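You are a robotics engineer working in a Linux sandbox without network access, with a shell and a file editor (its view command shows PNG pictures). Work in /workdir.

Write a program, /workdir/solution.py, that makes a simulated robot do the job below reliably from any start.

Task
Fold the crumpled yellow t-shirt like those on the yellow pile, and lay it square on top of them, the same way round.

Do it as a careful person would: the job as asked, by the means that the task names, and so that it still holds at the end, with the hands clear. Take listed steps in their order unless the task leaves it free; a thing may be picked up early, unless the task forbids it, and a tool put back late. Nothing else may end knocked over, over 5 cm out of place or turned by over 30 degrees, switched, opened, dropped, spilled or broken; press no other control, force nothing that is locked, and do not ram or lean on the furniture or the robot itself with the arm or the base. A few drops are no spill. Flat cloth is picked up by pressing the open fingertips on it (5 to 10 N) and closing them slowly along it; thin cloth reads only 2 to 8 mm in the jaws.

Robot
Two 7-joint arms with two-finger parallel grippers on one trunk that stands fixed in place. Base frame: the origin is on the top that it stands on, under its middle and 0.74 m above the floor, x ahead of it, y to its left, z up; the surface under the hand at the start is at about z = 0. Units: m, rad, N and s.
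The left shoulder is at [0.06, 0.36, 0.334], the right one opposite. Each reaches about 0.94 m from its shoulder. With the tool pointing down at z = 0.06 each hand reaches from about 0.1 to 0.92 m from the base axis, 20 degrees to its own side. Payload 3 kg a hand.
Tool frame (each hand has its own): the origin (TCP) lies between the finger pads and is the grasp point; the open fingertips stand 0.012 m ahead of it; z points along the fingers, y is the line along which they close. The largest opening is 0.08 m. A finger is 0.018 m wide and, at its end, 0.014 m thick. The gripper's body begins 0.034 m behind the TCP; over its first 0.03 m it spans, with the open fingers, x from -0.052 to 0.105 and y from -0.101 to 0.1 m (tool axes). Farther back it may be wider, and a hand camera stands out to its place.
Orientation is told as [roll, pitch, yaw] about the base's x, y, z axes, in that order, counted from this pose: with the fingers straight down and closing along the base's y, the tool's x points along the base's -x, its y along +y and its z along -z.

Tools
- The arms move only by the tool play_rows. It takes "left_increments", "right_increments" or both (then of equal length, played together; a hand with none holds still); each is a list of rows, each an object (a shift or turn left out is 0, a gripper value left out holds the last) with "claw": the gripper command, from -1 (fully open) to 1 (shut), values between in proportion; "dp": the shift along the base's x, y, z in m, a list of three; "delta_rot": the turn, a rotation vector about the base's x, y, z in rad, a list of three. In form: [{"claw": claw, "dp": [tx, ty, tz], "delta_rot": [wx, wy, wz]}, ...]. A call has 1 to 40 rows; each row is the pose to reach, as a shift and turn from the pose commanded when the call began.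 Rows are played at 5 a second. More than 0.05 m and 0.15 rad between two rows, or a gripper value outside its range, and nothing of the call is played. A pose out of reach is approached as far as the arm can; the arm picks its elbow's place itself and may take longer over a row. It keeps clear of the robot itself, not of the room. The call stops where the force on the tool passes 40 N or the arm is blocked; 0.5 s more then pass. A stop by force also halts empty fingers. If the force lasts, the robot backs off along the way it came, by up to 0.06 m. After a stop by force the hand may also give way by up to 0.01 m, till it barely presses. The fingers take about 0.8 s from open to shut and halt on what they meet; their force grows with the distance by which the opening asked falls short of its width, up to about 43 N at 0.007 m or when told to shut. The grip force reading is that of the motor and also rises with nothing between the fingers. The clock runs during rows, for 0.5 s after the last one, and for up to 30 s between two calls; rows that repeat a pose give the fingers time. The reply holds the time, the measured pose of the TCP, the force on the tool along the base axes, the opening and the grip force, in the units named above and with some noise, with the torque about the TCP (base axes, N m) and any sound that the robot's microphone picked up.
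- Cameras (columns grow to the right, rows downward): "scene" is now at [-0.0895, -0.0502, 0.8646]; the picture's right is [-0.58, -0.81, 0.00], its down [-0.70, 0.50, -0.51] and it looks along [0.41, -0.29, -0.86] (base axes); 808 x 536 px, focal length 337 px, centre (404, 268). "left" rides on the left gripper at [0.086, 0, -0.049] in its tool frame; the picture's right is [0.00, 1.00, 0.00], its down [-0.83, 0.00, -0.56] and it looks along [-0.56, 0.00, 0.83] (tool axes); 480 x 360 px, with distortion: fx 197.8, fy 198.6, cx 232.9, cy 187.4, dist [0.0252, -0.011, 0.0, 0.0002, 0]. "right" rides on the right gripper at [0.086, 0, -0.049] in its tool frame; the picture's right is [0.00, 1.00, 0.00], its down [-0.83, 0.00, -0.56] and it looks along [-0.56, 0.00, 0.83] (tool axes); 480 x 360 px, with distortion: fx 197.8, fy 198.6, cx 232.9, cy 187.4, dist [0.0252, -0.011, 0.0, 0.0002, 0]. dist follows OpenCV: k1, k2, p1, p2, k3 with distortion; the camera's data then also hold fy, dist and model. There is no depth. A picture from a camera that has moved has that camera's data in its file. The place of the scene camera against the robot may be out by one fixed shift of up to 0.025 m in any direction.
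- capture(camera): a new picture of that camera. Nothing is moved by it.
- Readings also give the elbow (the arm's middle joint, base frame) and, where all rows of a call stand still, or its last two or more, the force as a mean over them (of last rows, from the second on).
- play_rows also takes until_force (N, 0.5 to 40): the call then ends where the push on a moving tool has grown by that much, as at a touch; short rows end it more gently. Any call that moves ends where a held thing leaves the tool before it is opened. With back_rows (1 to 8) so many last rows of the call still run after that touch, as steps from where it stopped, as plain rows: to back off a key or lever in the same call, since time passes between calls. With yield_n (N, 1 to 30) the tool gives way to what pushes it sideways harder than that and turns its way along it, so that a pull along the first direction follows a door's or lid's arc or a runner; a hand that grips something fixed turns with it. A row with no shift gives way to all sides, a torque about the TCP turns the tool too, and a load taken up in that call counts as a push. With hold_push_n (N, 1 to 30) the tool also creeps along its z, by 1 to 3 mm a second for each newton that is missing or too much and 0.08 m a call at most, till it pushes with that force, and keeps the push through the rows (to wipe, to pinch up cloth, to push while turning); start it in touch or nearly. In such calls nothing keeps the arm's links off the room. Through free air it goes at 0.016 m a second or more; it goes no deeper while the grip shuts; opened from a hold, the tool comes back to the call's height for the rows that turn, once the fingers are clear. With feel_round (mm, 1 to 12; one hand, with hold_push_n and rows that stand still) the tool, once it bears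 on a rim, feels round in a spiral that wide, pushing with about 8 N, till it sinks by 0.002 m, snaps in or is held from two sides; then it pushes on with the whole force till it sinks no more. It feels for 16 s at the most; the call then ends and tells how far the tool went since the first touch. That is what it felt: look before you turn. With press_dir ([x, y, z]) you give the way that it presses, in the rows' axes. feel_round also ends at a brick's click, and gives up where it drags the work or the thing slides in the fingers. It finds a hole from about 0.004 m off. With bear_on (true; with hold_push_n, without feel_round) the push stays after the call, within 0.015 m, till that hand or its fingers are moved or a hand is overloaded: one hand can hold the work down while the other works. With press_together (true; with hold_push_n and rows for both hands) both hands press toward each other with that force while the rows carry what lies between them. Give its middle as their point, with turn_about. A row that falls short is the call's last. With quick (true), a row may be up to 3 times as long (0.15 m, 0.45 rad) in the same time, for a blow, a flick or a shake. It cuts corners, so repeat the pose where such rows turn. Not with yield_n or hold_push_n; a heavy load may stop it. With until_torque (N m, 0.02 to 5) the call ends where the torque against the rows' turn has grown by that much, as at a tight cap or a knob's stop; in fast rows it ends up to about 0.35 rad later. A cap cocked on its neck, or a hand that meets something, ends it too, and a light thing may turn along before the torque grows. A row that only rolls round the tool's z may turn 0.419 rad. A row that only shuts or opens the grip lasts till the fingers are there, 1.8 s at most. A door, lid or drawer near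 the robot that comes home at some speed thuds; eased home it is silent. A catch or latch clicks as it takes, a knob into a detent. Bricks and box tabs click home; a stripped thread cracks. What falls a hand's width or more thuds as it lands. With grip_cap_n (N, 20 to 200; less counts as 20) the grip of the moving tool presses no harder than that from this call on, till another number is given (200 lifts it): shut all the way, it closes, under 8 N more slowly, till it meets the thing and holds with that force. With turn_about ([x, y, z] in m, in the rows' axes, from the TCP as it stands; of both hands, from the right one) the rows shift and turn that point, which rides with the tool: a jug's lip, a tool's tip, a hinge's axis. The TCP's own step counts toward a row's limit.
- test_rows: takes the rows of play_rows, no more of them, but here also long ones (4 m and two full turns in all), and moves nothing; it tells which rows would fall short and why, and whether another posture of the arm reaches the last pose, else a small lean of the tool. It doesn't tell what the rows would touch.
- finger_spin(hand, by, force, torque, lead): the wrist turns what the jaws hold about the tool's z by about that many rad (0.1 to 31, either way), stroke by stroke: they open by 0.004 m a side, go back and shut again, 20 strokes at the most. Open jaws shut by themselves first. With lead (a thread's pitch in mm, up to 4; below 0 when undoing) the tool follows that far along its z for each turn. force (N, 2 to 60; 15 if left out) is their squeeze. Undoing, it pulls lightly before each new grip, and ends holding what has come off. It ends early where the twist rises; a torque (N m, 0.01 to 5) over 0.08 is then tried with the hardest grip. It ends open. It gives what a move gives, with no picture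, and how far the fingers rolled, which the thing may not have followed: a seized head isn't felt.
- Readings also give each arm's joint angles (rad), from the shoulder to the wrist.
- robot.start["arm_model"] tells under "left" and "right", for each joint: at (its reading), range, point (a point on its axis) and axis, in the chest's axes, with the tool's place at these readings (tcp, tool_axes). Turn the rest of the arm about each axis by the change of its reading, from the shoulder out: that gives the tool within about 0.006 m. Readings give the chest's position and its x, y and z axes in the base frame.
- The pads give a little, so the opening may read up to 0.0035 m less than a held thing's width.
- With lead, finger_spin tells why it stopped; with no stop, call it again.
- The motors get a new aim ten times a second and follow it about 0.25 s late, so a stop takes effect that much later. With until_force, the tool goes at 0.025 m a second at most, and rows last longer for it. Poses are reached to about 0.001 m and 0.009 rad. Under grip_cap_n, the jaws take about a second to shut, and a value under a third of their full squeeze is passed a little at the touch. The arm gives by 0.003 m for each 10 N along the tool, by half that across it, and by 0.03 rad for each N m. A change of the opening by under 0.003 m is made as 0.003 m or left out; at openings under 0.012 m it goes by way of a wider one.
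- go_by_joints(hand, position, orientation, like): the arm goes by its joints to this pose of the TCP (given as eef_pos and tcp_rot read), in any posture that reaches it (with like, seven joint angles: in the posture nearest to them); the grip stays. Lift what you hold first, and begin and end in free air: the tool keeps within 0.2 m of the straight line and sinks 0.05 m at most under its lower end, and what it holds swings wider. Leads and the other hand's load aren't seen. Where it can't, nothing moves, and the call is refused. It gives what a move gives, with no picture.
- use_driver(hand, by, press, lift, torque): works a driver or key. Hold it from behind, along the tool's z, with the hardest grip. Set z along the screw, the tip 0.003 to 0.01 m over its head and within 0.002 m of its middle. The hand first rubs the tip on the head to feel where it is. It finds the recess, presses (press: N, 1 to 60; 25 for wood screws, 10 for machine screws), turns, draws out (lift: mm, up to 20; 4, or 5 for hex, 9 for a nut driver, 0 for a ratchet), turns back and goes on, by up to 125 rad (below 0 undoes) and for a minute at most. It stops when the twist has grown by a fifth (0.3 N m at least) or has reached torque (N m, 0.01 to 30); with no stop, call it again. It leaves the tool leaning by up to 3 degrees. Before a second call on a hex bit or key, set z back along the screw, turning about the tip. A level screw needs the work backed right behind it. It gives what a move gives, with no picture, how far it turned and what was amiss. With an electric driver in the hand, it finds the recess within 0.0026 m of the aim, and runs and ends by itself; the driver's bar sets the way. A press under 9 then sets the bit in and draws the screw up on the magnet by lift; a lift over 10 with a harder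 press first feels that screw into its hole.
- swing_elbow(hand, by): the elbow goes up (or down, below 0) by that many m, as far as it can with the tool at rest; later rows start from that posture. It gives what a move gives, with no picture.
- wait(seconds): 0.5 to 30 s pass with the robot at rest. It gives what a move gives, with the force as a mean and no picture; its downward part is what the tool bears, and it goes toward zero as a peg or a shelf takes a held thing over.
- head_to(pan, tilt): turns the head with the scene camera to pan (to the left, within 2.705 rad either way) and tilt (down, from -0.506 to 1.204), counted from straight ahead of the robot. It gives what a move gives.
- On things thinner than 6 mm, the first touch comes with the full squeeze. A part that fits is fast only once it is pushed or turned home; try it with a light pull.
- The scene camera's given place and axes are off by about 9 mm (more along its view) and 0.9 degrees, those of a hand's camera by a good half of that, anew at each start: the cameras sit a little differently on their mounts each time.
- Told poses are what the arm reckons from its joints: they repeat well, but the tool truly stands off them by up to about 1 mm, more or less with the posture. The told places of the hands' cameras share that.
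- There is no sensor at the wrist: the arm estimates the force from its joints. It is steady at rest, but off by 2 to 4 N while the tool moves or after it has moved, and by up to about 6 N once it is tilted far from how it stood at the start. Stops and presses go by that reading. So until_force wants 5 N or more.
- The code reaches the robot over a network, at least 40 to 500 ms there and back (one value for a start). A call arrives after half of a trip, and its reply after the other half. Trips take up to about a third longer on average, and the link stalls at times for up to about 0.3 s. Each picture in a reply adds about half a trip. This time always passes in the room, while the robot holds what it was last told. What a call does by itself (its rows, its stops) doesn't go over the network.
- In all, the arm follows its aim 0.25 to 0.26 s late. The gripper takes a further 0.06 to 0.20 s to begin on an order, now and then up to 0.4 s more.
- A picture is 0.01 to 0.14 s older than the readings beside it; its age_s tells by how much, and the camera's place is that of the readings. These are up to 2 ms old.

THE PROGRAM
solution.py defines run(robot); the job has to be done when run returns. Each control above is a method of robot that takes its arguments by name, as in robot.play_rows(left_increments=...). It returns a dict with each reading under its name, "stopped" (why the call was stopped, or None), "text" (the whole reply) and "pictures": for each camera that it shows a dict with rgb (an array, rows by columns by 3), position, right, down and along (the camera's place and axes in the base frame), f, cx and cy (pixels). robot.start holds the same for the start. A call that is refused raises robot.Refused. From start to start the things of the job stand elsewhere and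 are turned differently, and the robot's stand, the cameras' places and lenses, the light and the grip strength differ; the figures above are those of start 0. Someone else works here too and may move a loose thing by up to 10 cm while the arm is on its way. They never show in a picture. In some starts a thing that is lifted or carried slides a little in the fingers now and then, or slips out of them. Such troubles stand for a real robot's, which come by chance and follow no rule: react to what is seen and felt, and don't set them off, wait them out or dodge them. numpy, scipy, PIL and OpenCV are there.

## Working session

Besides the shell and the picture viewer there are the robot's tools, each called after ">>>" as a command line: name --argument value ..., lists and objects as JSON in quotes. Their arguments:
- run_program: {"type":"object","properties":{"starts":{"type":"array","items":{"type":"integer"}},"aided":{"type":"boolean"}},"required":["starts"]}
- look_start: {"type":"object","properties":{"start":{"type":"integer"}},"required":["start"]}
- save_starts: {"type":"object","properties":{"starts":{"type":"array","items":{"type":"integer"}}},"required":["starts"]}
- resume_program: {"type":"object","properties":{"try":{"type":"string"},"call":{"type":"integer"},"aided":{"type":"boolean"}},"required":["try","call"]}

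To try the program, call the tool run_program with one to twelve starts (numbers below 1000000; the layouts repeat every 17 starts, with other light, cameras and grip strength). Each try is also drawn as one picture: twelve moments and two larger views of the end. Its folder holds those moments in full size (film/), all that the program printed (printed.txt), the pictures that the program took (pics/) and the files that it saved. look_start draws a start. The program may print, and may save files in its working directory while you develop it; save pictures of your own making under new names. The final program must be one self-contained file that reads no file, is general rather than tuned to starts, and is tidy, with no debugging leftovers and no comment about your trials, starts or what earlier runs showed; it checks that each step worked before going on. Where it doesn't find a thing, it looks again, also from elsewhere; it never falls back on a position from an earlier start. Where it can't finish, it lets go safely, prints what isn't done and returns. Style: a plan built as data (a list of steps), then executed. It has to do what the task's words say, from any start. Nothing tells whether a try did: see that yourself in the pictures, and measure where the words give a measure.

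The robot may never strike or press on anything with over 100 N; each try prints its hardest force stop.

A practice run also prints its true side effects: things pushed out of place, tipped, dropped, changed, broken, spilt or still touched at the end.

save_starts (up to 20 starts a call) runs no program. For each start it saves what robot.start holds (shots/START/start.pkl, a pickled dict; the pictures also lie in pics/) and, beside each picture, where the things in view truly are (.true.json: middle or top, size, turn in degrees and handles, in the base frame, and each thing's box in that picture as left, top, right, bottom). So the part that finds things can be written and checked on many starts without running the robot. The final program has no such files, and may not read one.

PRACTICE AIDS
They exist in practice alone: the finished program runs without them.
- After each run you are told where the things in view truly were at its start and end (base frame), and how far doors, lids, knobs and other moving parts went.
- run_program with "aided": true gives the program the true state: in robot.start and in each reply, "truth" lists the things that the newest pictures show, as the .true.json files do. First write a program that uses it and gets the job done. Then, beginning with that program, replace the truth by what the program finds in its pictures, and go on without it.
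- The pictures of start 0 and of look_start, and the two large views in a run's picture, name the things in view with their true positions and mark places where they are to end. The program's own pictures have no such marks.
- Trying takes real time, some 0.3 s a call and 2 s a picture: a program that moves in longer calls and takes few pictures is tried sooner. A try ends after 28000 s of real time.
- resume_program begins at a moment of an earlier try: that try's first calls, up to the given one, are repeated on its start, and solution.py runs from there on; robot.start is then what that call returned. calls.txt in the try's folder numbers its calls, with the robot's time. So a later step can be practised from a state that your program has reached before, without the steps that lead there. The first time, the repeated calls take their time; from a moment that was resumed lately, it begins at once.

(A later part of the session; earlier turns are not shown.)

View /workdir/pics/o2.png

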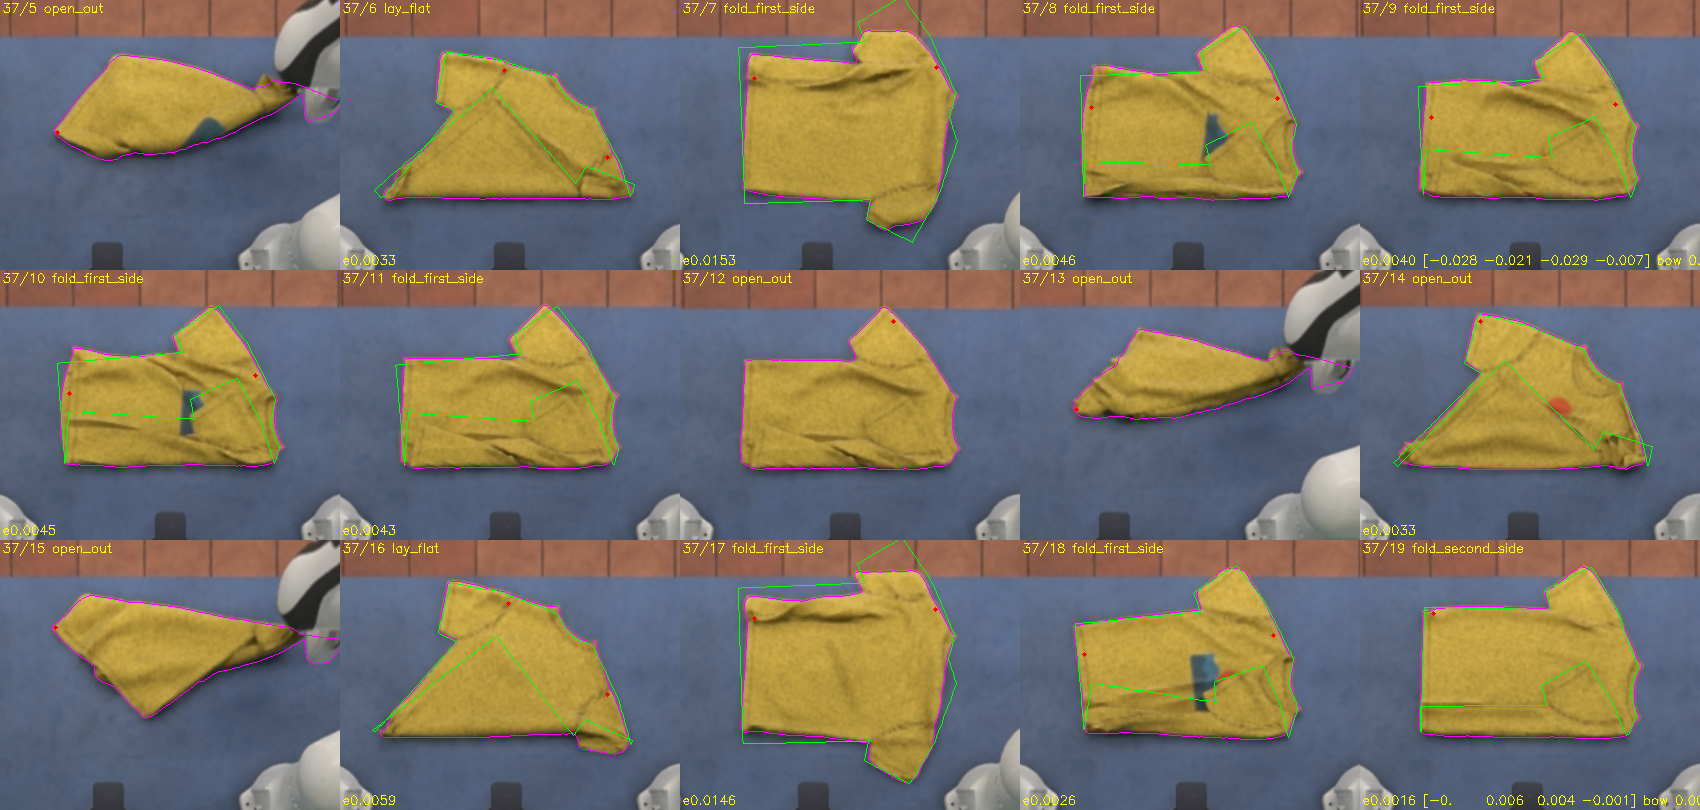

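View /workdir/pics/o.png

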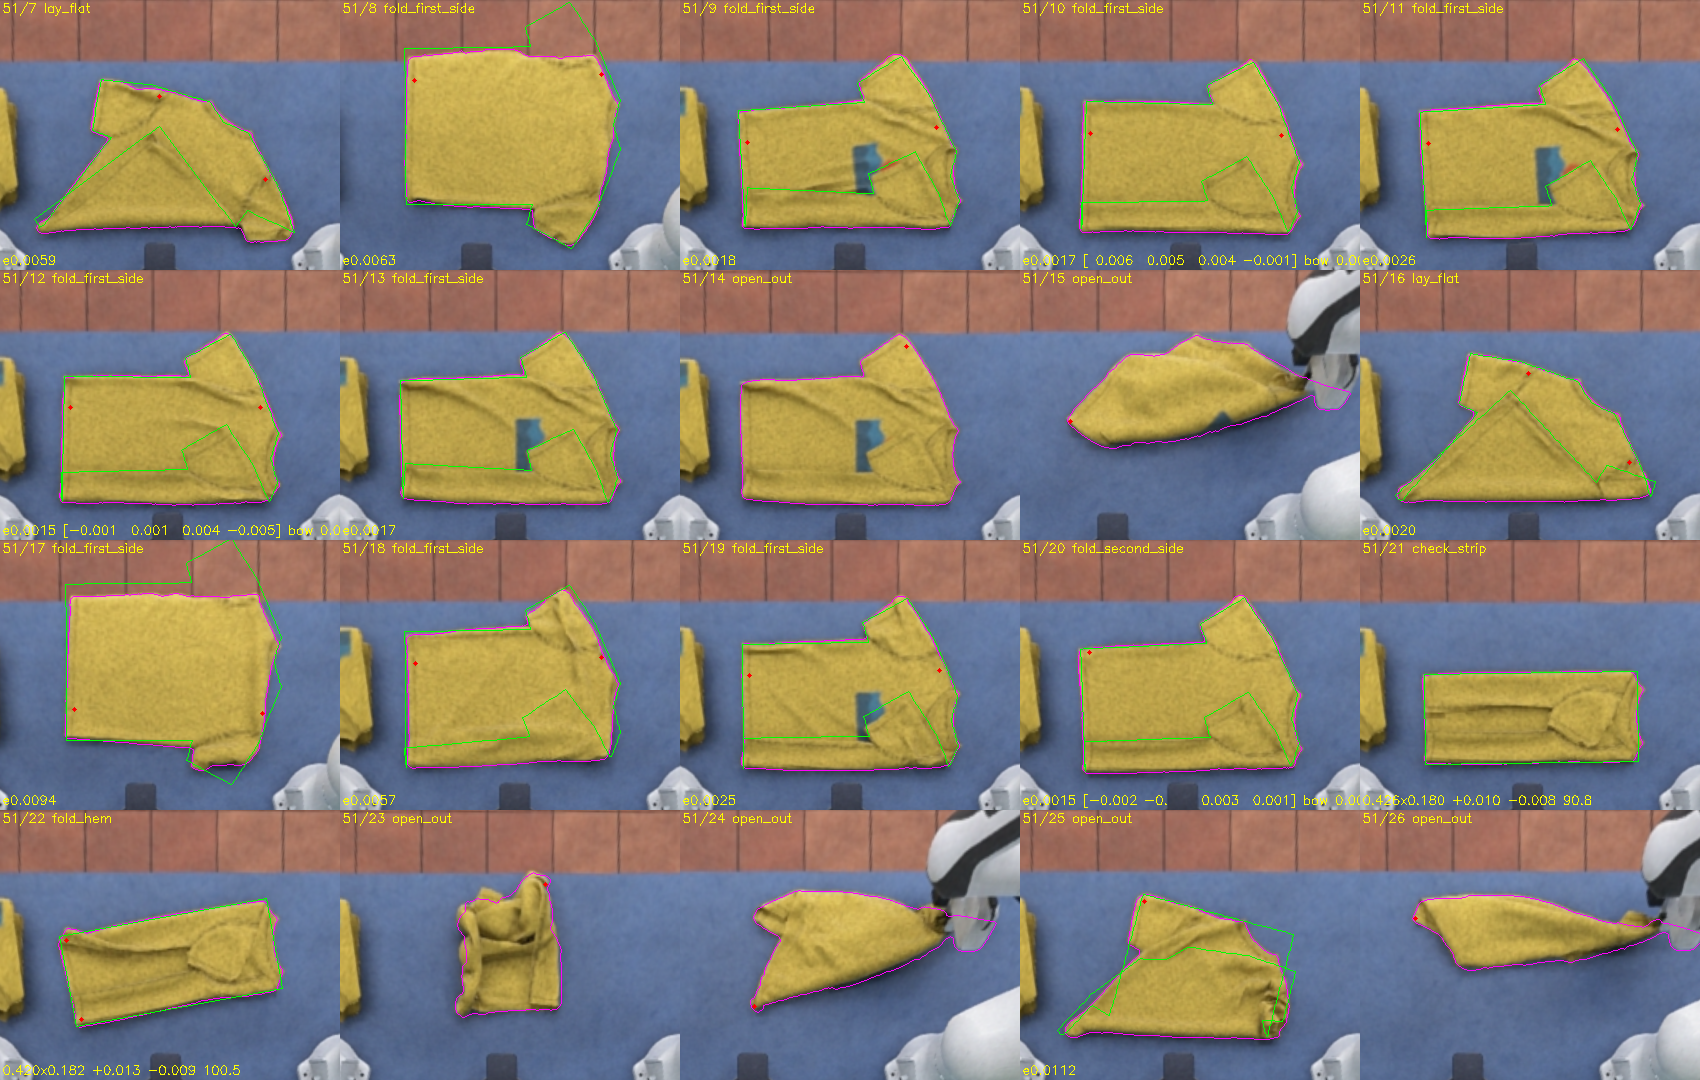

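```bash
cd /workdir && wc -l src/*.py && cat src/motion.py
```

```text
  115 src/dev.py
    1 src/exp.py
  702 src/job.py
  246 src/motion.py
   96 src/shirt.py
  233 src/vision.py
 1393 total
"""Opens out a crumpled t-shirt, folds it like those on the pile and lays it on top of them."""

import math
from collections import Counter, namedtuple

import cv2
import numpy as np
from scipy import ndimage, optimize
from scipy.spatial.transform import Rotation

HANDS = ("left", "right")
OTHER = {"left": "right", "right": "left"}
SIDE = {"left": 1.0, "right": -1.0}
OUTWARD = np.array([1.0, 0.0])


class Setback(Exception):
    """Something isn't as the plan needs it."""


def require(condition, trouble):
    if not condition:
        raise Setback(trouble)


def hand_at(y):
    return "left" if y > 0 else "right"


def unit(vector):
    vector = np.asarray(vector, float)
    return vector / max(np.linalg.norm(vector), 1e-9)


def heading(vector):
    return math.atan2(vector[1], vector[0])


def direction(angle):
    return np.array([math.cos(angle), math.sin(angle)])


def across(vector):
    """The vector turned a quarter turn to the left."""
    return np.array([-vector[1], vector[0]])


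def wrap(angle, middle=0.0, period=2 * math.pi):
    return middle + (angle - middle + period / 2) % period - period / 2


# ---------------------------------------------------------------- arms

SHOULDER = {"left": np.array([0.06, 0.36, 0.334]), "right": np.array([0.06, -0.36, 0.334])}
UPPER_ARM, FOREARM, ELBOW_OFFSET = 0.3266, 0.3928, 0.2554
WRIST_BACK, WRIST_ASIDE = 0.207, 0.088
LEAST_WRIST_REACH = 0.245       # nearer to its shoulder, the arm swings its elbow round
MOST_WRIST_REACH = 0.70
MOST_BACK_TILT = 0.55           # of the upper arm: a wall stands close behind the robot
INWARD_YAW = {"left": -math.pi / 2, "right": math.pi / 2}
GRIPPER_BODY = np.array([[x, side * y, 0.034] for side in (1, -1)
                         for x, y in ((0.035, 0.1), (-0.035, 0.1), (0.052, 0.04), (-0.105, 0.04))])
RESTING_JOINTS = [0.17, -0.54, 0.0, 2.8, 0.0, 0.88, -1.4]
HELD_WIDTHS = (0.0006, 0.02)    # what shut jaws read with cloth between them
MAX_ROWS = 40
ROW_TIME = 0.2


class Pose(namedtuple("Pose", "xy z yaw lean")):
    """A tool pose: the fingers are tipped toward the level vector lean, by its length in rad."""

    def __new__(cls, xy, z, yaw, lean=(0.0, 0.0)):
        return super().__new__(cls, np.array(xy, float), float(z), float(yaw), np.array(lean, float))

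    @property
    def position(self):
        return np.append(self.xy, self.z)

    @property
    def rotation(self):
        return Rotation.from_rotvec([self.lean[1], -self.lean[0], 0.0]) * Rotation.from_rotvec([0.0, 0.0, self.yaw])

    @classmethod
    def of(cls, position, rotation, near_yaw):
        fingers = rotation.apply([0.0, 0.0, -1.0])
        lean = unit(fingers[:2]) * math.acos(np.clip(-fingers[2], -1, 1))
        yaw = (cls((0, 0), 0, 0, lean).rotation.inv() * rotation).as_rotvec()[2]
        return cls(position[:2], position[2], wrap(yaw, near_yaw), lean)

    def at(self, z):
        return Pose(self.xy, z, self.yaw, self.lean)

    def shifted(self, xy, z=0.0):
        return Pose(self.xy + xy, self.z + z, self.yaw, self.lean)

    def toward(self, goal, share):
        return Pose(*(here + share * (there - here) for here, there in zip(self, goal)))


def resting(hand):
    return Pose((0.40, 0.30 * SIDE[hand]), 0.26, INWARD_YAW[hand])


def arm_posture(hand, position, leans):
    """The wrist's distance from the shoulder and the upper arm's backward tilt, for each lean of the tool."""
    angle = np.linalg.norm(leans, axis=1, keepdims=True)
    back = np.column_stack([-leans * np.sinc(angle / math.pi), np.cos(angle)])
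    flange = position + WRIST_BACK * back - SHOULDER[hand]
    aside = np.array([0.0, 0.0, 0.3]) - flange
    aside -= back * (aside * back).sum(1, keepdims=True)
    wrist = flange + WRIST_ASIDE * aside / np.linalg.norm(aside, axis=1, keepdims=True)
    reach = np.linalg.norm(wrist, axis=1)
    spread = np.arccos(np.clip((UPPER_ARM ** 2 + reach ** 2 - FOREARM ** 2) / (2 * UPPER_ARM * reach), -1, 1))
    return reach, spread + ELBOW_OFFSET - np.arccos(wrist[:, 2] / reach)


def easiest(hand, position, leans):
    """The index of the first lean that suits the arm best."""
    reach, tilt = arm_posture(hand, position, leans)
    strain = np.max([0.0 * reach, LEAST_WRIST_REACH - reach, reach - MOST_WRIST_REACH, 0.3 * (tilt - MOST_BACK_TILT)], axis=0)
    return int(strain.argmin())


def eased(hand, pose):
    """The pose with its fingers tipped toward the robot as far as a cramped arm needs."""
    leans = pose.lean - np.outer(np.arange(0.0, 1.35, 0.005), OUTWARD)
    if arm_posture(hand, pose.position, leans[:1])[0][0] > MOST_WRIST_REACH:
        return pose
    return Pose(pose.xy, pose.z, pose.yaw, leans[easiest(hand, pose.position, leans)])


def with_tips_at(hand, pose, z, gap):
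    """The pose raised or lowered till the lowest corner of its open fingertips is at height z."""
    corners = [[x, y, -0.012] for x in (0.009, -0.009) for y in (gap / 2 + 0.007, -gap / 2 - 0.007)]
    return pose.at(z - eased(hand, pose.at(z + 0.015)).rotation.apply(corners)[:, 2].min())


class Arms:
    """Queues rows for both hands and plays them in as few calls as possible."""

    def __init__(self, robot):
        self.robot = robot
        self.state = robot.start
        self.table_edge = math.inf
        self.forget()

    def forget(self):
        """Drops the queue and goes on from where the hands are."""
        self.goal = {hand: self.measured(hand) for hand in HANDS}
        self.aim = dict(self.goal)
        self.queue = []

    def measured(self, hand):
        rotation = Rotation.from_euler("xyz", self.state[hand + "_tcp_rot"])
        return Pose.of(self.state[hand + "_eef_pos"], rotation, 0.7 * INWARD_YAW[hand])

    def holds(self, hand):
        return HELD_WIDTHS[0] < self.state[hand + "_width"] < HELD_WIDTHS[1]

    def fitted(self, hand, pose):
        """The pose as the arm can take it, with the gripper's body off the table."""
        pose = eased(hand, pose)
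        body = pose.rotation.apply(GRIPPER_BODY)
        over_table = pose.xy[0] + body[:, 0] < self.table_edge + 0.02
        return pose.at(np.max(0.004 - body[over_table, 2], initial=pose.z))

    def to(self, goals, speed=0.24, rows=1, opening=None):
        """Queues a straight move; a speed over 0.25 m/s uses the robot's long rows."""
        start, self.goal = self.goal, {**self.goal, **goals}

        def poses(share):
            return {hand: self.fitted(hand, start[hand].toward(self.goal[hand], share)) if hand in goals else before[hand]
                    for hand in HANDS}

        before = self.queue[-1][0] if self.queue else self.aim
        step = speed * ROW_TIME
        shares = np.linspace(0.0, 1.0, 13)
        path = [before] + [poses(share) for share in shares[1:]]
        cost = np.cumsum([0.0] + [1e-6 + max(
            max(np.linalg.norm(b[hand].position - a[hand].position) / step,
                (b[hand].rotation * a[hand].rotation.inv()).magnitude() / np.clip(2.2 * step, 0.1, 0.3))
            for hand in HANDS) for a, b in zip(path, path[1:])])
        rows = max(rows, math.ceil(cost[-1]))
        claws = {hand: float(np.clip(1.0 - gap / 0.04, -1.0, 1.0)) for hand, gap in (opening or {}).items()}
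        for share in np.interp(np.arange(1, rows + 1) / rows * cost[-1], cost, shares):
            self.queue.append((poses(share), claws, speed > 0.25))
        return self

    def by(self, hands, xy=(0.0, 0.0), z=0.0, **how):
        return self.to({hand: self.goal[hand].shifted(xy, z) for hand in hands}, **how)

    def rest(self, seconds, opening=None):
        return self.to({}, rows=max(1, round(seconds / ROW_TIME)), opening=opening)

    def rows_for(self, hand, part):
        aim, rows = self.aim[hand], []
        for poses, claws, _ in part:
            rows.append({"dp": (poses[hand].position - aim.position).tolist(),
                         "delta_rot": (poses[hand].rotation * aim.rotation.inv()).as_rotvec().tolist()})
            if hand in claws:
                rows[-1]["claw"] = claws[hand]
        return rows if any("claw" in row or np.abs(row["dp"] + row["delta_rot"]).max() > 1e-6 for row in rows) else None

    def play(self, **options):
        """Plays the queue; returns why it was stopped, or None."""
        queue, self.queue = self.queue, []
        for first in range(0, len(queue), MAX_ROWS):
            part = queue[first:first + MAX_ROWS]
            rows = {hand: self.rows_for(hand, part) for hand in HANDS}
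            moving = [hand for hand in HANDS if rows[hand]]
            if not moving:
                self.state = self.robot.wait(seconds=max(0.5, ROW_TIME * len(part)))
                continue
            quick = {"quick": True} if any(row[2] for row in part) else {}
            self.state = self.robot.play_rows(**{hand + "_increments": rows[hand] for hand in moving}, **quick, **options)
            astray = any(np.linalg.norm(part[-1][0][hand].position - self.measured(hand).position) > 0.015 for hand in moving)
            if self.state["stopped"] or astray:
                self.aim.update({hand: self.measured(hand) for hand in moving})
                self.goal = dict(self.aim)
                return self.state["stopped"] or "a hand fell short"
            self.aim.update({hand: part[-1][0][hand] for hand in moving})
        return None

    def go(self, holding=()):
        """Plays the queue, which has to run to its end with cloth still in the holding hands."""
        trouble = self.play()
        require(not trouble, trouble)
        require(all(self.holds(hand) for hand in holding), "the cloth slipped out of the fingers")

    def shut(self, hands, gap):
        """Shuts the jaws, going on where the push on the table halts them; tells whether they all hold cloth."""
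        for _ in range(3):
            if not self.rest(0.2, dict.fromkeys(hands, gap / 2)).rest(0.2, dict.fromkeys(hands, 0.0)).play():
                break
        return all(self.holds(hand) for hand in hands)

    def retire(self, hands):
        """Takes hands to their resting places, going by the joints where an elbow or a wrist has swung round."""
        self.to({hand: resting(hand) for hand in hands}, speed=0.5).play()
        require(not self.state["stopped"], self.state["stopped"])
        for hand in hands:
            pose, angles = resting(hand), self.state[hand + "_joint angles"]
            if abs(angles[2]) > 0.2 or abs(angles[4]) > 1.0 or np.linalg.norm(self.aim[hand].position - pose.position) > 0.015:
                self.state = self.robot.go_by_joints(hand=hand, position=pose.position.tolist(), orientation=[0.0, 0.0, pose.yaw],
                                                     like=RESTING_JOINTS)
                self.aim[hand] = self.goal[hand] = self.measured(hand)
```

```bash
cd /workdir && sed -n 1,420p src/job.py
```

```text
# ---------------------------------------------------------------- what the robot sees and knows

FOLDED_LENGTH, FOLDED_WIDTH, FOLDED_HEIGHT = 0.229, 0.189, 0.021
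SUN_OFFSET = 0.026              # of the printed sun from a folded shirt's middle, away from the collar
SUN_DIP = 0.008                 # of the sun below the shirt's highest part
ALL_CAMERAS = ("scene",) + HANDS

Sight = namedtuple("Sight", "cloth bare printed")


class Job:
    """What the robot has found out so far, and its ways of looking."""

    def __init__(self, robot):
        self.robot, self.arms = robot, Arms(robot)
        self.mounts = None
        self.pile = self.pile_home = self.pile_top = self.pile_print = None
        self.sight = self.last_glance = self.drape = self.drape_error = self.frame = None
        self.on_pile = False
        self.openings = 0

    @property
    def edge(self):
        return self.arms.table_edge

    @property
    def near(self):
        """The hand on the pile's side."""
        return hand_at(self.pile.centre[1])

    def picture(self, camera):
        return self.robot.capture(camera=camera)["pictures"][camera]

    def view(self, camera):
        return View(camera, self.picture(camera), self.mounts[camera])

    def view_from_above(self, xy):
        hand = hand_at(xy[1])
        self.arms.to({hand: above(xy)}, speed=0.5).rest(0.4).go()
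        return self.view(hand)

    def glance(self, camera, z):
        """The cloth, the bare ground and the print that a camera shows beside the pile."""
        view = self.view(camera)
        colours, corners = view.map(z), self.pile.corners(0.016)
        hidden = np.vstack([corners, view.ground(view.pixels(corners, self.pile_top), z)])
        beside = ~paint(cv2.convexHull(hidden.astype(np.float32))[:, 0])
        return beside & np.array([colours.cloth & grow(colours.yellow, 0.03),
                                  colours.table | colours.floor & (MAP_XY[..., 0] > self.edge - 0.01), colours.sun | colours.sea])

    def look(self, cameras=("scene",), z=0.004):
        """Finds the loose shirt, taking its outline to lie at height z."""
        glances = [self.glance(camera, z) for camera in cameras]
        cloth, bare, printed = np.any(glances, axis=0)
        filled = ndimage.binary_fill_holes(shrink(grow(cloth & ~bare, 0.004), 0.004))
        found = blobs(grow(shrink(filled, CELL), CELL), 0.004)
        require(found, "the shirt isn't in view")
        self.sight = Sight(found[0], bare & ~found[0], printed & shrink(found[0], 0.006))
        self.last_glance = cameras[0], z, glances[0]
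        return self.sight

    def confirm_unmoved(self):
        camera, z, (was_cloth, was_bare, _) = self.last_glance
        cloth, bare, _ = self.glance(camera, z)
        changed = (cloth & was_bare | bare & was_cloth) & grow(self.sight.cloth, 0.1)
        require(area_of(shrink(changed, 0.008)) < 0.0003, "the shirt has been moved")

    def measure(self, toward, z):
        """Finds the rectangle of the partly folded shirt, and how far its outline strays out of it and into it."""
        cloth = self.look(z=z).cloth
        lying = cloth & (MAP_XY[..., 0] < self.edge)
        frame = fit_frame(lying, toward)
        strays = frame.outside(outline_of(lying))
        if area_of(cloth & ~lying) > 0.001 and self.frame.length:
            frame = frame._replace(centre=frame.point((self.frame.length - frame.length) / 2), length=self.frame.length)
        self.frame = frame
        return frame, strays.max(), -strays.min()

    def measure_drape(self, guesses, flat=False):
        cloth, bare, _ = self.look()
        on_table = MAP_XY[..., 0] < self.edge - 0.006
        drape, self.drape_error = fit_drape(cloth & (on_table | grow(cloth & on_table, 0.02)), bare & on_table, guesses, flat)
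        self.drape = drape if self.drape_error < 0.016 else None


def above(xy):
    """The pose from which a hand's camera looks straight down on a place."""
    return Pose(xy + 0.10 * OUTWARD, 0.30, 0.0, -0.55 * OUTWARD)


def survey(job):
    arms = job.arms
    job.robot.head_to(pan=0.0, tilt=1.1)
    arms.to({"left": above(np.array([0.34, 0.42])), "right": above(np.array([0.34, -0.22]))}, speed=0.5,
            opening=dict.fromkeys(HANDS, 0.08)).rest(0.4).go()
    shots = [(hand, job.picture(hand)) for hand in HANDS]
    arms.to({hand: resting(hand) for hand in HANDS}, speed=0.5).rest(0.4).go()
    shots += [(camera, job.picture(camera)) for camera in ALL_CAMERAS]
    job.mounts, agreeing = calibrate(shots)
    require(agreeing >= 10, "the cameras don't agree on the table")
    tables = blobs(shrink(View(*shots[2], job.mounts["scene"]).map(0.0).table, 0.004), 0.05)
    require(tables, "the table isn't in view")
    ahead = np.abs(MAP_XY[0, :, 1]) < 0.15
    arms.table_edge = float(np.median(np.where(tables[0], MAP_XY[..., 0], 0.0).max(0)[ahead])) + 0.004


# ---------------------------------------------------------------- the pile

WORK_ROOM = 0.34                # the folding needs the pile's middle at least this far aside
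TWO_HAND_REACH = 0.53           # both hands reach over a pile whose middle is up to this far aside
GOOD_PILE_X = 0.305             # nearer to the robot, the hands are cramped over the pile


def folded_shirt(view, top):
    """The frame of a flat, folded shirt with its print up, and the print's own direction."""
    colours = view.map(top - SUN_DIP)
    for sun, to_sea in colours.prints():
        frame = Frame(sun - SUN_OFFSET * to_sea, to_sea, FOLDED_LENGTH, FOLDED_WIDTH)
        around = paint(frame.corners(0.05)) & ~paint(frame.corners(0.03))
        if colours.cloth[paint(frame.corners(-0.025))].mean() > 0.93 and colours.cloth[around].mean() < 0.3:
            cloth = blobs(ndimage.binary_fill_holes(colours.cloth & paint(frame.corners(0.04))), 0.0)[0]
            axis = fit_frame(cloth, to_sea).axis
            return frame._replace(centre=sun - SUN_OFFSET * axis, axis=axis), to_sea
    return None, None


def search_folded_shirt(job, top, places):
    for place in places:
        view = job.view_from_above(place)
        frame, to_sea = folded_shirt(view, top)
        if frame:
            return view, frame, to_sea
        job.arms.retire(HANDS)
    raise Setback("no folded shirt is in view")


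def round_pile(job):
    return [job.pile.centre + shift for shift in ((0.0, 0.0), (0.03, 0.1), (0.03, -0.1))]


def find_pile(job):
    """Finds the pile, and its height from where two views show its print."""
    places = [np.array([0.32, y]) for y in (0.45, 0.2, 0.7, -0.45, -0.2, -0.7)]
    first, rough, _ = search_folded_shirt(job, 2 * FOLDED_HEIGHT, places)
    aside = math.copysign(0.1, first.place[1] - rough.centre[1]) if abs(first.place[1] - rough.centre[1]) < 0.12 else 0.0
    second = job.view_from_above(rough.centre - [0.0, aside])
    frames = {count * FOLDED_HEIGHT: [folded_shirt(view, count * FOLDED_HEIGHT)[0] for view in (first, second)]
              for count in range(1, 5)}
    apart = {top: np.linalg.norm(pair[0].centre - pair[1].centre) for top, pair in frames.items() if all(pair)}
    require(apart and min(apart.values()) < 0.008, "the pile's height can't be told")
    job.pile_top = min(apart, key=apart.get)
    job.pile = frames[job.pile_top][1]


def locate_pile(job):
    top = job.pile_top + (LAID_HEIGHT if job.on_pile else 0.0)
    _, frame, to_sea = search_folded_shirt(job, top, round_pile(job))
    job.pile = frame
    if not job.on_pile:
        job.pile_print = to_sea


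def push_pile(job, goal, tolerance=0.025):
    """Slides the pile along the table with a fingertip on its side, looking at it again after each push."""
    arms, hand = job.arms, job.near
    for _ in range(4):
        shift = goal - job.pile.centre
        if abs(shift[1]) < tolerance:
            return
        job.pile_home = job.pile.centre if job.pile_home is None else job.pile_home
        way = np.array([0.0, np.sign(shift[1])])
        shift[0] = np.clip(shift[0], -0.5 * abs(shift[1]), 0.5 * abs(shift[1]))
        touch = job.pile.centre - shift / abs(shift[1]) * FOLDED_WIDTH / 2 - 0.01 * way
        start = Pose(touch, 0.0175, -way[1] * math.pi / 2, 0.5 * way)
        arms.to({hand: start.shifted(-0.045 * way, 0.14)}, speed=0.5, opening={hand: 0.0})
        arms.to({hand: start.shifted(-0.04 * way)}, speed=0.15).to({hand: start.shifted(-0.016 * way)}, speed=0.06).go()
        for _ in range(4):
            if not arms.to({hand: start.shifted(shift)}, speed=0.025).play():
                break
        job.pile = job.pile._replace(centre=job.pile.centre + arms.goal[hand].xy - touch)
        arms.by([hand], -0.03 * way, 0.01, speed=0.15).by([hand], z=0.13, opening={hand: 0.08})
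        locate_pile(job)
    raise Setback("the pile doesn't go where it is pushed")


def make_room(job):
    if job.openings:
        locate_pile(job)
    x, y = job.pile.centre
    if abs(y) < WORK_ROOM:
        push_pile(job, np.array([max(x, GOOD_PILE_X), math.copysign(WORK_ROOM + 0.03, y)]))
    job.arms.retire(HANDS)


def fetch_pile(job):
    locate_pile(job)
    x, y = job.pile.centre
    if abs(y) > TWO_HAND_REACH:
        push_pile(job, np.array([max(x, GOOD_PILE_X), math.copysign(TWO_HAND_REACH - 0.03, y)]))
    job.arms.retire(HANDS)


def return_pile(job):
    if job.pile_home is not None:
        locate_pile(job)
        push_pile(job, job.pile_home, 0.012)


# ---------------------------------------------------------------- opening the shirt out

SHOULDERS = np.array([[0.052, 0.135], [0.052, -0.135]])
CUFF_FROM_ARMPIT = 0.11
BASE_CLEARANCE = 0.21           # a hand gets no nearer to the foot of an arm


def pinch_pose(hand, xy, closing, near_yaw):
    """A pose over a point, with both fingertips equally high and closing along a direction."""
    aside = across(closing) * np.sign(across(closing) @ (SHOULDER[hand][:2] - xy))
    leans = np.outer(np.arange(0.0, 0.66, 0.01), aside)
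    return Pose(xy, 0.10, wrap(heading(closing) - math.pi / 2, near_yaw, math.pi), leans[easiest(hand, np.append(xy, 0.02), leans)])


def pinch(job, poses, gap=0.04, tips_z=0.0005, confirm=True):
    """Presses the open fingertips on the cloth under these poses and shuts them along it."""
    arms = job.arms
    arms.to(poses, speed=0.6, opening=dict.fromkeys(poses, gap))
    if confirm:
        arms.go()
        job.confirm_unmoved()
    low = {hand: with_tips_at(hand, pose, tips_z, gap) for hand, pose in poses.items()}
    arms.to({hand: pose.shifted((0.0, 0.0), 0.025) for hand, pose in low.items()}).rest(0.2)
    arms.to(low, speed=0.045).rest(0.2).play()
    require(arms.shut(list(poses), gap), "the fingers missed the cloth")


def pinch_tip(job, hand, tip, inset, **how):
    axis = tip_axis(job.sight.cloth, tip)
    pinch(job, {hand: pinch_pose(hand, tip - inset * axis, axis, 0.7 * INWARD_YAW[hand])}, **how)


def free_tips(job):
    """The shirt's outline and its bluntness where a hand can get at it."""
    outline, blunt = tips_of(job.sight.cloth & (MAP_XY[..., 0] < job.edge - 0.015))
    from_arms = np.min([np.linalg.norm(outline - SHOULDER[hand][:2], axis=1) for hand in HANDS], axis=0)
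    free = (outline[:, 0] > 0.13) & (from_arms > BASE_CLEARANCE) & (job.pile.outside(outline) > 0.04)
    require(free.any(), "no corner of the shirt is within reach")
    return outline[free], blunt[free]


def take_off_pile(job):
    """Lifts a shirt that lies badly off the pile and puts it down in front of the robot."""
    if not job.on_pile:
        return
    arms, hand = job.arms, job.near
    arms.retire(HANDS)
    over = pinch_pose(hand, job.pile.point(0.03), job.pile.axis, INWARD_YAW[hand]).at(job.pile_top + 0.1)
    arms.to({hand: over}, speed=0.5, opening={hand: 0.05}).to({hand: over.at(job.pile_top + 0.045)}, speed=0.2).rest(0.4).go()
    arms.to({hand: over.at(job.pile_top + 0.012)}, speed=0.05).play(until_force=7)
    require(arms.shut([hand], 0.05), "the fingers missed the cloth")
    job.on_pile = False
    put_down(job)


def find_shirt(job):
    """Looks for the loose shirt, moving the hands aside if they may hide it."""
    for aside in (0.15, 0.3):
        try:
            return job.look(("scene",) if job.drape else ALL_CAMERAS, 0.01)
        except Setback:
            job.drape = None
            job.arms.to({hand: resting(hand).shifted((0.05, aside * SIDE[hand])) for hand in HANDS}, speed=0.5).go()
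    return job.look(ALL_CAMERAS, 0.01)


def corner_to_draw(job):
    """A cuff, known by the armpit's notch beside it; else a sharp tip, on another side each time."""
    outline, blunt = free_tips(job)
    if job.openings and blunt.max() > 0.66:
        off_cuff = np.abs(np.linalg.norm(outline - outline[blunt.argmax()], axis=1) - CUFF_FROM_ARMPIT)
        best = (blunt + 3 * off_cuff).argmin()
        if blunt[best] < 0.39:
            return outline[best], 0.01
    bearings = np.arctan2(*(outline - outline.mean(0)).T)
    return outline[(blunt - 0.03 * min(job.openings, 3) * np.cos(2.4 * job.openings + bearings)).argmin()], 0.005


def draw_out(job):
    """Draws the shirt out by a corner, takes the corner farthest from it too, and drapes the shirt between them."""
    arms, near, far = job.arms, job.near, OTHER[job.near]
    tip, inset = corner_to_draw(job)
    job.openings += 1
    job.drape = job.frame = None
    arms.to({near: resting(near).shifted((0.02, 0.15 * SIDE[near]))}, speed=0.6)
    pinch_tip(job, far, tip, inset, gap=0.05, tips_z=0.002)
    y, yaw = 0.155 * SIDE[near], INWARD_YAW[far]
    arms.to({far: arms.goal[far].at(0.15)}, speed=0.5).to({far: Pose((0.33, y), 0.56, yaw)}, speed=0.5).rest(0.4)
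    arms.to({far: Pose((0.33, y), 0.47, yaw)}, speed=0.3)
    arms.to({far: Pose((job.edge - 0.125, y - 0.52 * SIDE[near]), 0.07, yaw), near: resting(near)}, speed=0.35).go([far])
    arms.retire([near])
    job.look(("scene", near))
    outline, blunt = free_tips(job)
    tip = outline[(np.linalg.norm(outline - arms.aim[far].xy, axis=1) - 0.15 * blunt).argmax()]
    pinch_tip(job, near, tip, 0.004, confirm=False)
    spread(job, np.linalg.norm(arms.aim[near].position - arms.aim[far].position))


def open_out(job):
    """Drapes the shirt till both its shoulders lie free, as they do when it has hung by a cuff and a corner of the hem."""
    find_shirt(job)
    for _ in range(3):
        draw_out(job)
        if job.drape_error < 0.009 and free_points(job, SHOULDERS) is not None:
            return
    raise Setback("the shoulders don't come free")


def spread(job, span):
    """Hangs the shirt between the hands and draws it in over the table's edge, so that it lies doubled and flat."""
    arms = job.arms

    def apart(inside, z, lean=0.0):
        return {hand: Pose((job.edge - inside, SIDE[hand] * span / 2), z, INWARD_YAW[hand], (0.0, SIDE[hand] * lean)) for hand in HANDS}

    arms.to({hand: arms.goal[hand].at(0.10) for hand in HANDS}, speed=0.4).to(apart(0.08, 0.38), speed=0.4).rest(0.6).go(HANDS)
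    arms.to(apart(-0.08, 0.33), speed=0.3).to(apart(-0.08, 0.05), speed=0.3).rest(0.4)
    arms.to(apart(0.13, 0.035), speed=0.15).to(apart(CREASE_DEPTH, 0.025, 0.3), speed=0.12).rest(0.2).go(HANDS)
    ends = [arms.aim[hand].xy for hand in HANDS]
    arms.rest(0.2, dict.fromkeys(HANDS, 0.04)).to({hand: arms.goal[hand].at(0.10) for hand in HANDS})
    job.arms.retire(HANDS)
    job.measure_drape(drapes_between(ends, ends[0] + OUTWARD))


def pinch_pair(job, xy):
    """Pinches two points, one with each hand, with the jaws closing across the line between them."""
    xy = xy[np.argsort(-xy[:, 1])]
    along = unit(xy[0] - xy[1])
    pinch(job, {hand: pinch_pose(hand, point, across(along), INWARD_YAW[hand] + heading(along) - math.pi / 2)
                for hand, point in zip(HANDS, xy)})


def free_points(job, points):
    """Where points of the cut lie, if they are on the table with no other part of the shirt on or under them; else None."""
    drape = job.drape
    if not drape:
        return None
    from_crease, xy = drape.in_crease(points)[:, 1], drape.on_table(points)
    half = np.sign(from_crease[0])
    if (half * from_crease).min() < 0.04 or outside_cut(drape.in_cut(xy, -half)).min() < 0.012 or xy[:, 0].max() > job.edge - 0.015:
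        return None
    return xy


def lay_flat(job):
    """Hangs the shirt by its shoulders and lays it down along the table."""
    arms, side = job.arms, SIDE[job.near]
    xy = free_points(job, SHOULDERS)
    require(xy is not None, "the shoulders don't lie free")
    pinch_pair(job, xy)
    half, x = np.linalg.norm(xy[0] - xy[1]) / 2 + 0.003, max(0.325, job.edge - 0.165)
    leans = {job.near: np.array([-0.5, -0.3 * side]), OTHER[job.near]: np.array([0.0, 0.15 * side])}

    def turned(share, x, y, z):
        turn = -1.5 * side * share
        return {hand: Pose((x, y * side) + SIDE[hand] * half * direction(math.pi / 2 + turn), z, INWARD_YAW[hand] + turn,
                           share * leans[hand]) for hand in HANDS}

    job.drape = None
    arms.by(HANDS, z=0.08, speed=0.4).to(turned(0.5, 0.42, 0.0, 0.44), speed=0.4).rest(0.4).go(HANDS)
    arms.to(turned(0.75, 0.39, 0.09, 0.44), speed=0.3).to(turned(1.0, x + 0.01, 0.18, 0.42), speed=0.3).rest(0.6)
    arms.to(turned(1.0, x, -0.15, 0.09)).to(turned(1.0, x, -0.22, 0.024), speed=0.12).rest(0.2).go(HANDS)
    held = np.array([arms.aim[hand].xy for hand in HANDS])
    arms.rest(0.2, dict.fromkeys(HANDS, 0.04)).by(HANDS, z=0.10).to(turned(0.5, 0.40, -0.1, 0.22), speed=0.5)
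    job.arms.retire(HANDS)
    job.measure_drape([drape_with(SHOULDERS, held[::way]) for way in (1, -1)], flat=True)


def put_down(job):
    """Lets go, first bringing cloth that is held off the table back over it."""
    arms = job.arms
    arms.forget()
    holding = [hand for hand in HANDS if arms.holds(hand)]
    if any(arms.goal[hand].z > 0.035 or arms.goal[hand].xy[0] > job.edge for hand in holding):
        middle = np.mean([arms.goal[hand].xy for hand in holding], axis=0)
        sides = {hand: SIDE[hand] * max(0.1, np.linalg.norm(arms.goal[hand].xy - middle)) for hand in holding}
        idle = {hand: resting(hand).shifted((0.0, 0.25 * SIDE[hand])) for hand in HANDS if hand not in holding}
        arms.by(HANDS, z=0.05, speed=0.15).to(idle, speed=0.5).play()
        arms.to({hand: arms.goal[hand].at(0.42) for hand in holding}).play()
        for inside, z in ((0.1, 0.42), (0.12, 0.25), (0.24, 0.05)):
            arms.to({hand: Pose((job.edge - inside, y), z, INWARD_YAW[hand]) for hand, y in sides.items()}).rest(0.2).play()
        job.drape = job.frame = None
    arms.rest(0.4, dict.fromkeys(HANDS, 0.05)).play()
    arms.to({hand: pose.at(max(pose.z, 0.16)) for hand, pose in arms.goal.items()}).play()
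    job.arms.retire(HANDS)


# ---------------------------------------------------------------- folding

FOLD_LINE = 0.094               # of each side fold from the shirt's middle
CREASE_DEPTH = 0.30             # with the first fold this far inside the table's edge, the other sleeve juts over it
HEM_GRIP, SHOULDER_GRIP = 0.417, 0.038
HALF_WIDTH = 0.158              # of the flat shirt's body
LAID_HEIGHT = 0.014
OVERHANG = 0.045


def fold_line_grips(job):
    """The ends of a side fold's line, at the hem and at the shoulder, and whether it is the outer one."""
    require(job.drape, "the shirt doesn't lie flat")
    lines = [np.array([[HEM_GRIP, side * FOLD_LINE], [SHOULDER_GRIP, side * (FOLD_LINE + 0.008)]]) for side in (1, -1)]
    outer, inner = (free_points(job, line) for line in sorted(lines, key=lambda line: -job.drape.on_table(line)[:, 0].sum()))
    xy = inner if outer is None else outer
    require(xy is not None, "the shirt doesn't lie open at a fold line")
    down = unit(xy[0] - xy[1])
    xy[0] = edge_near(job.sight.cloth, xy[0], down) - 0.013 * down
    return xy, outer is not None


def first_fold(job):
```

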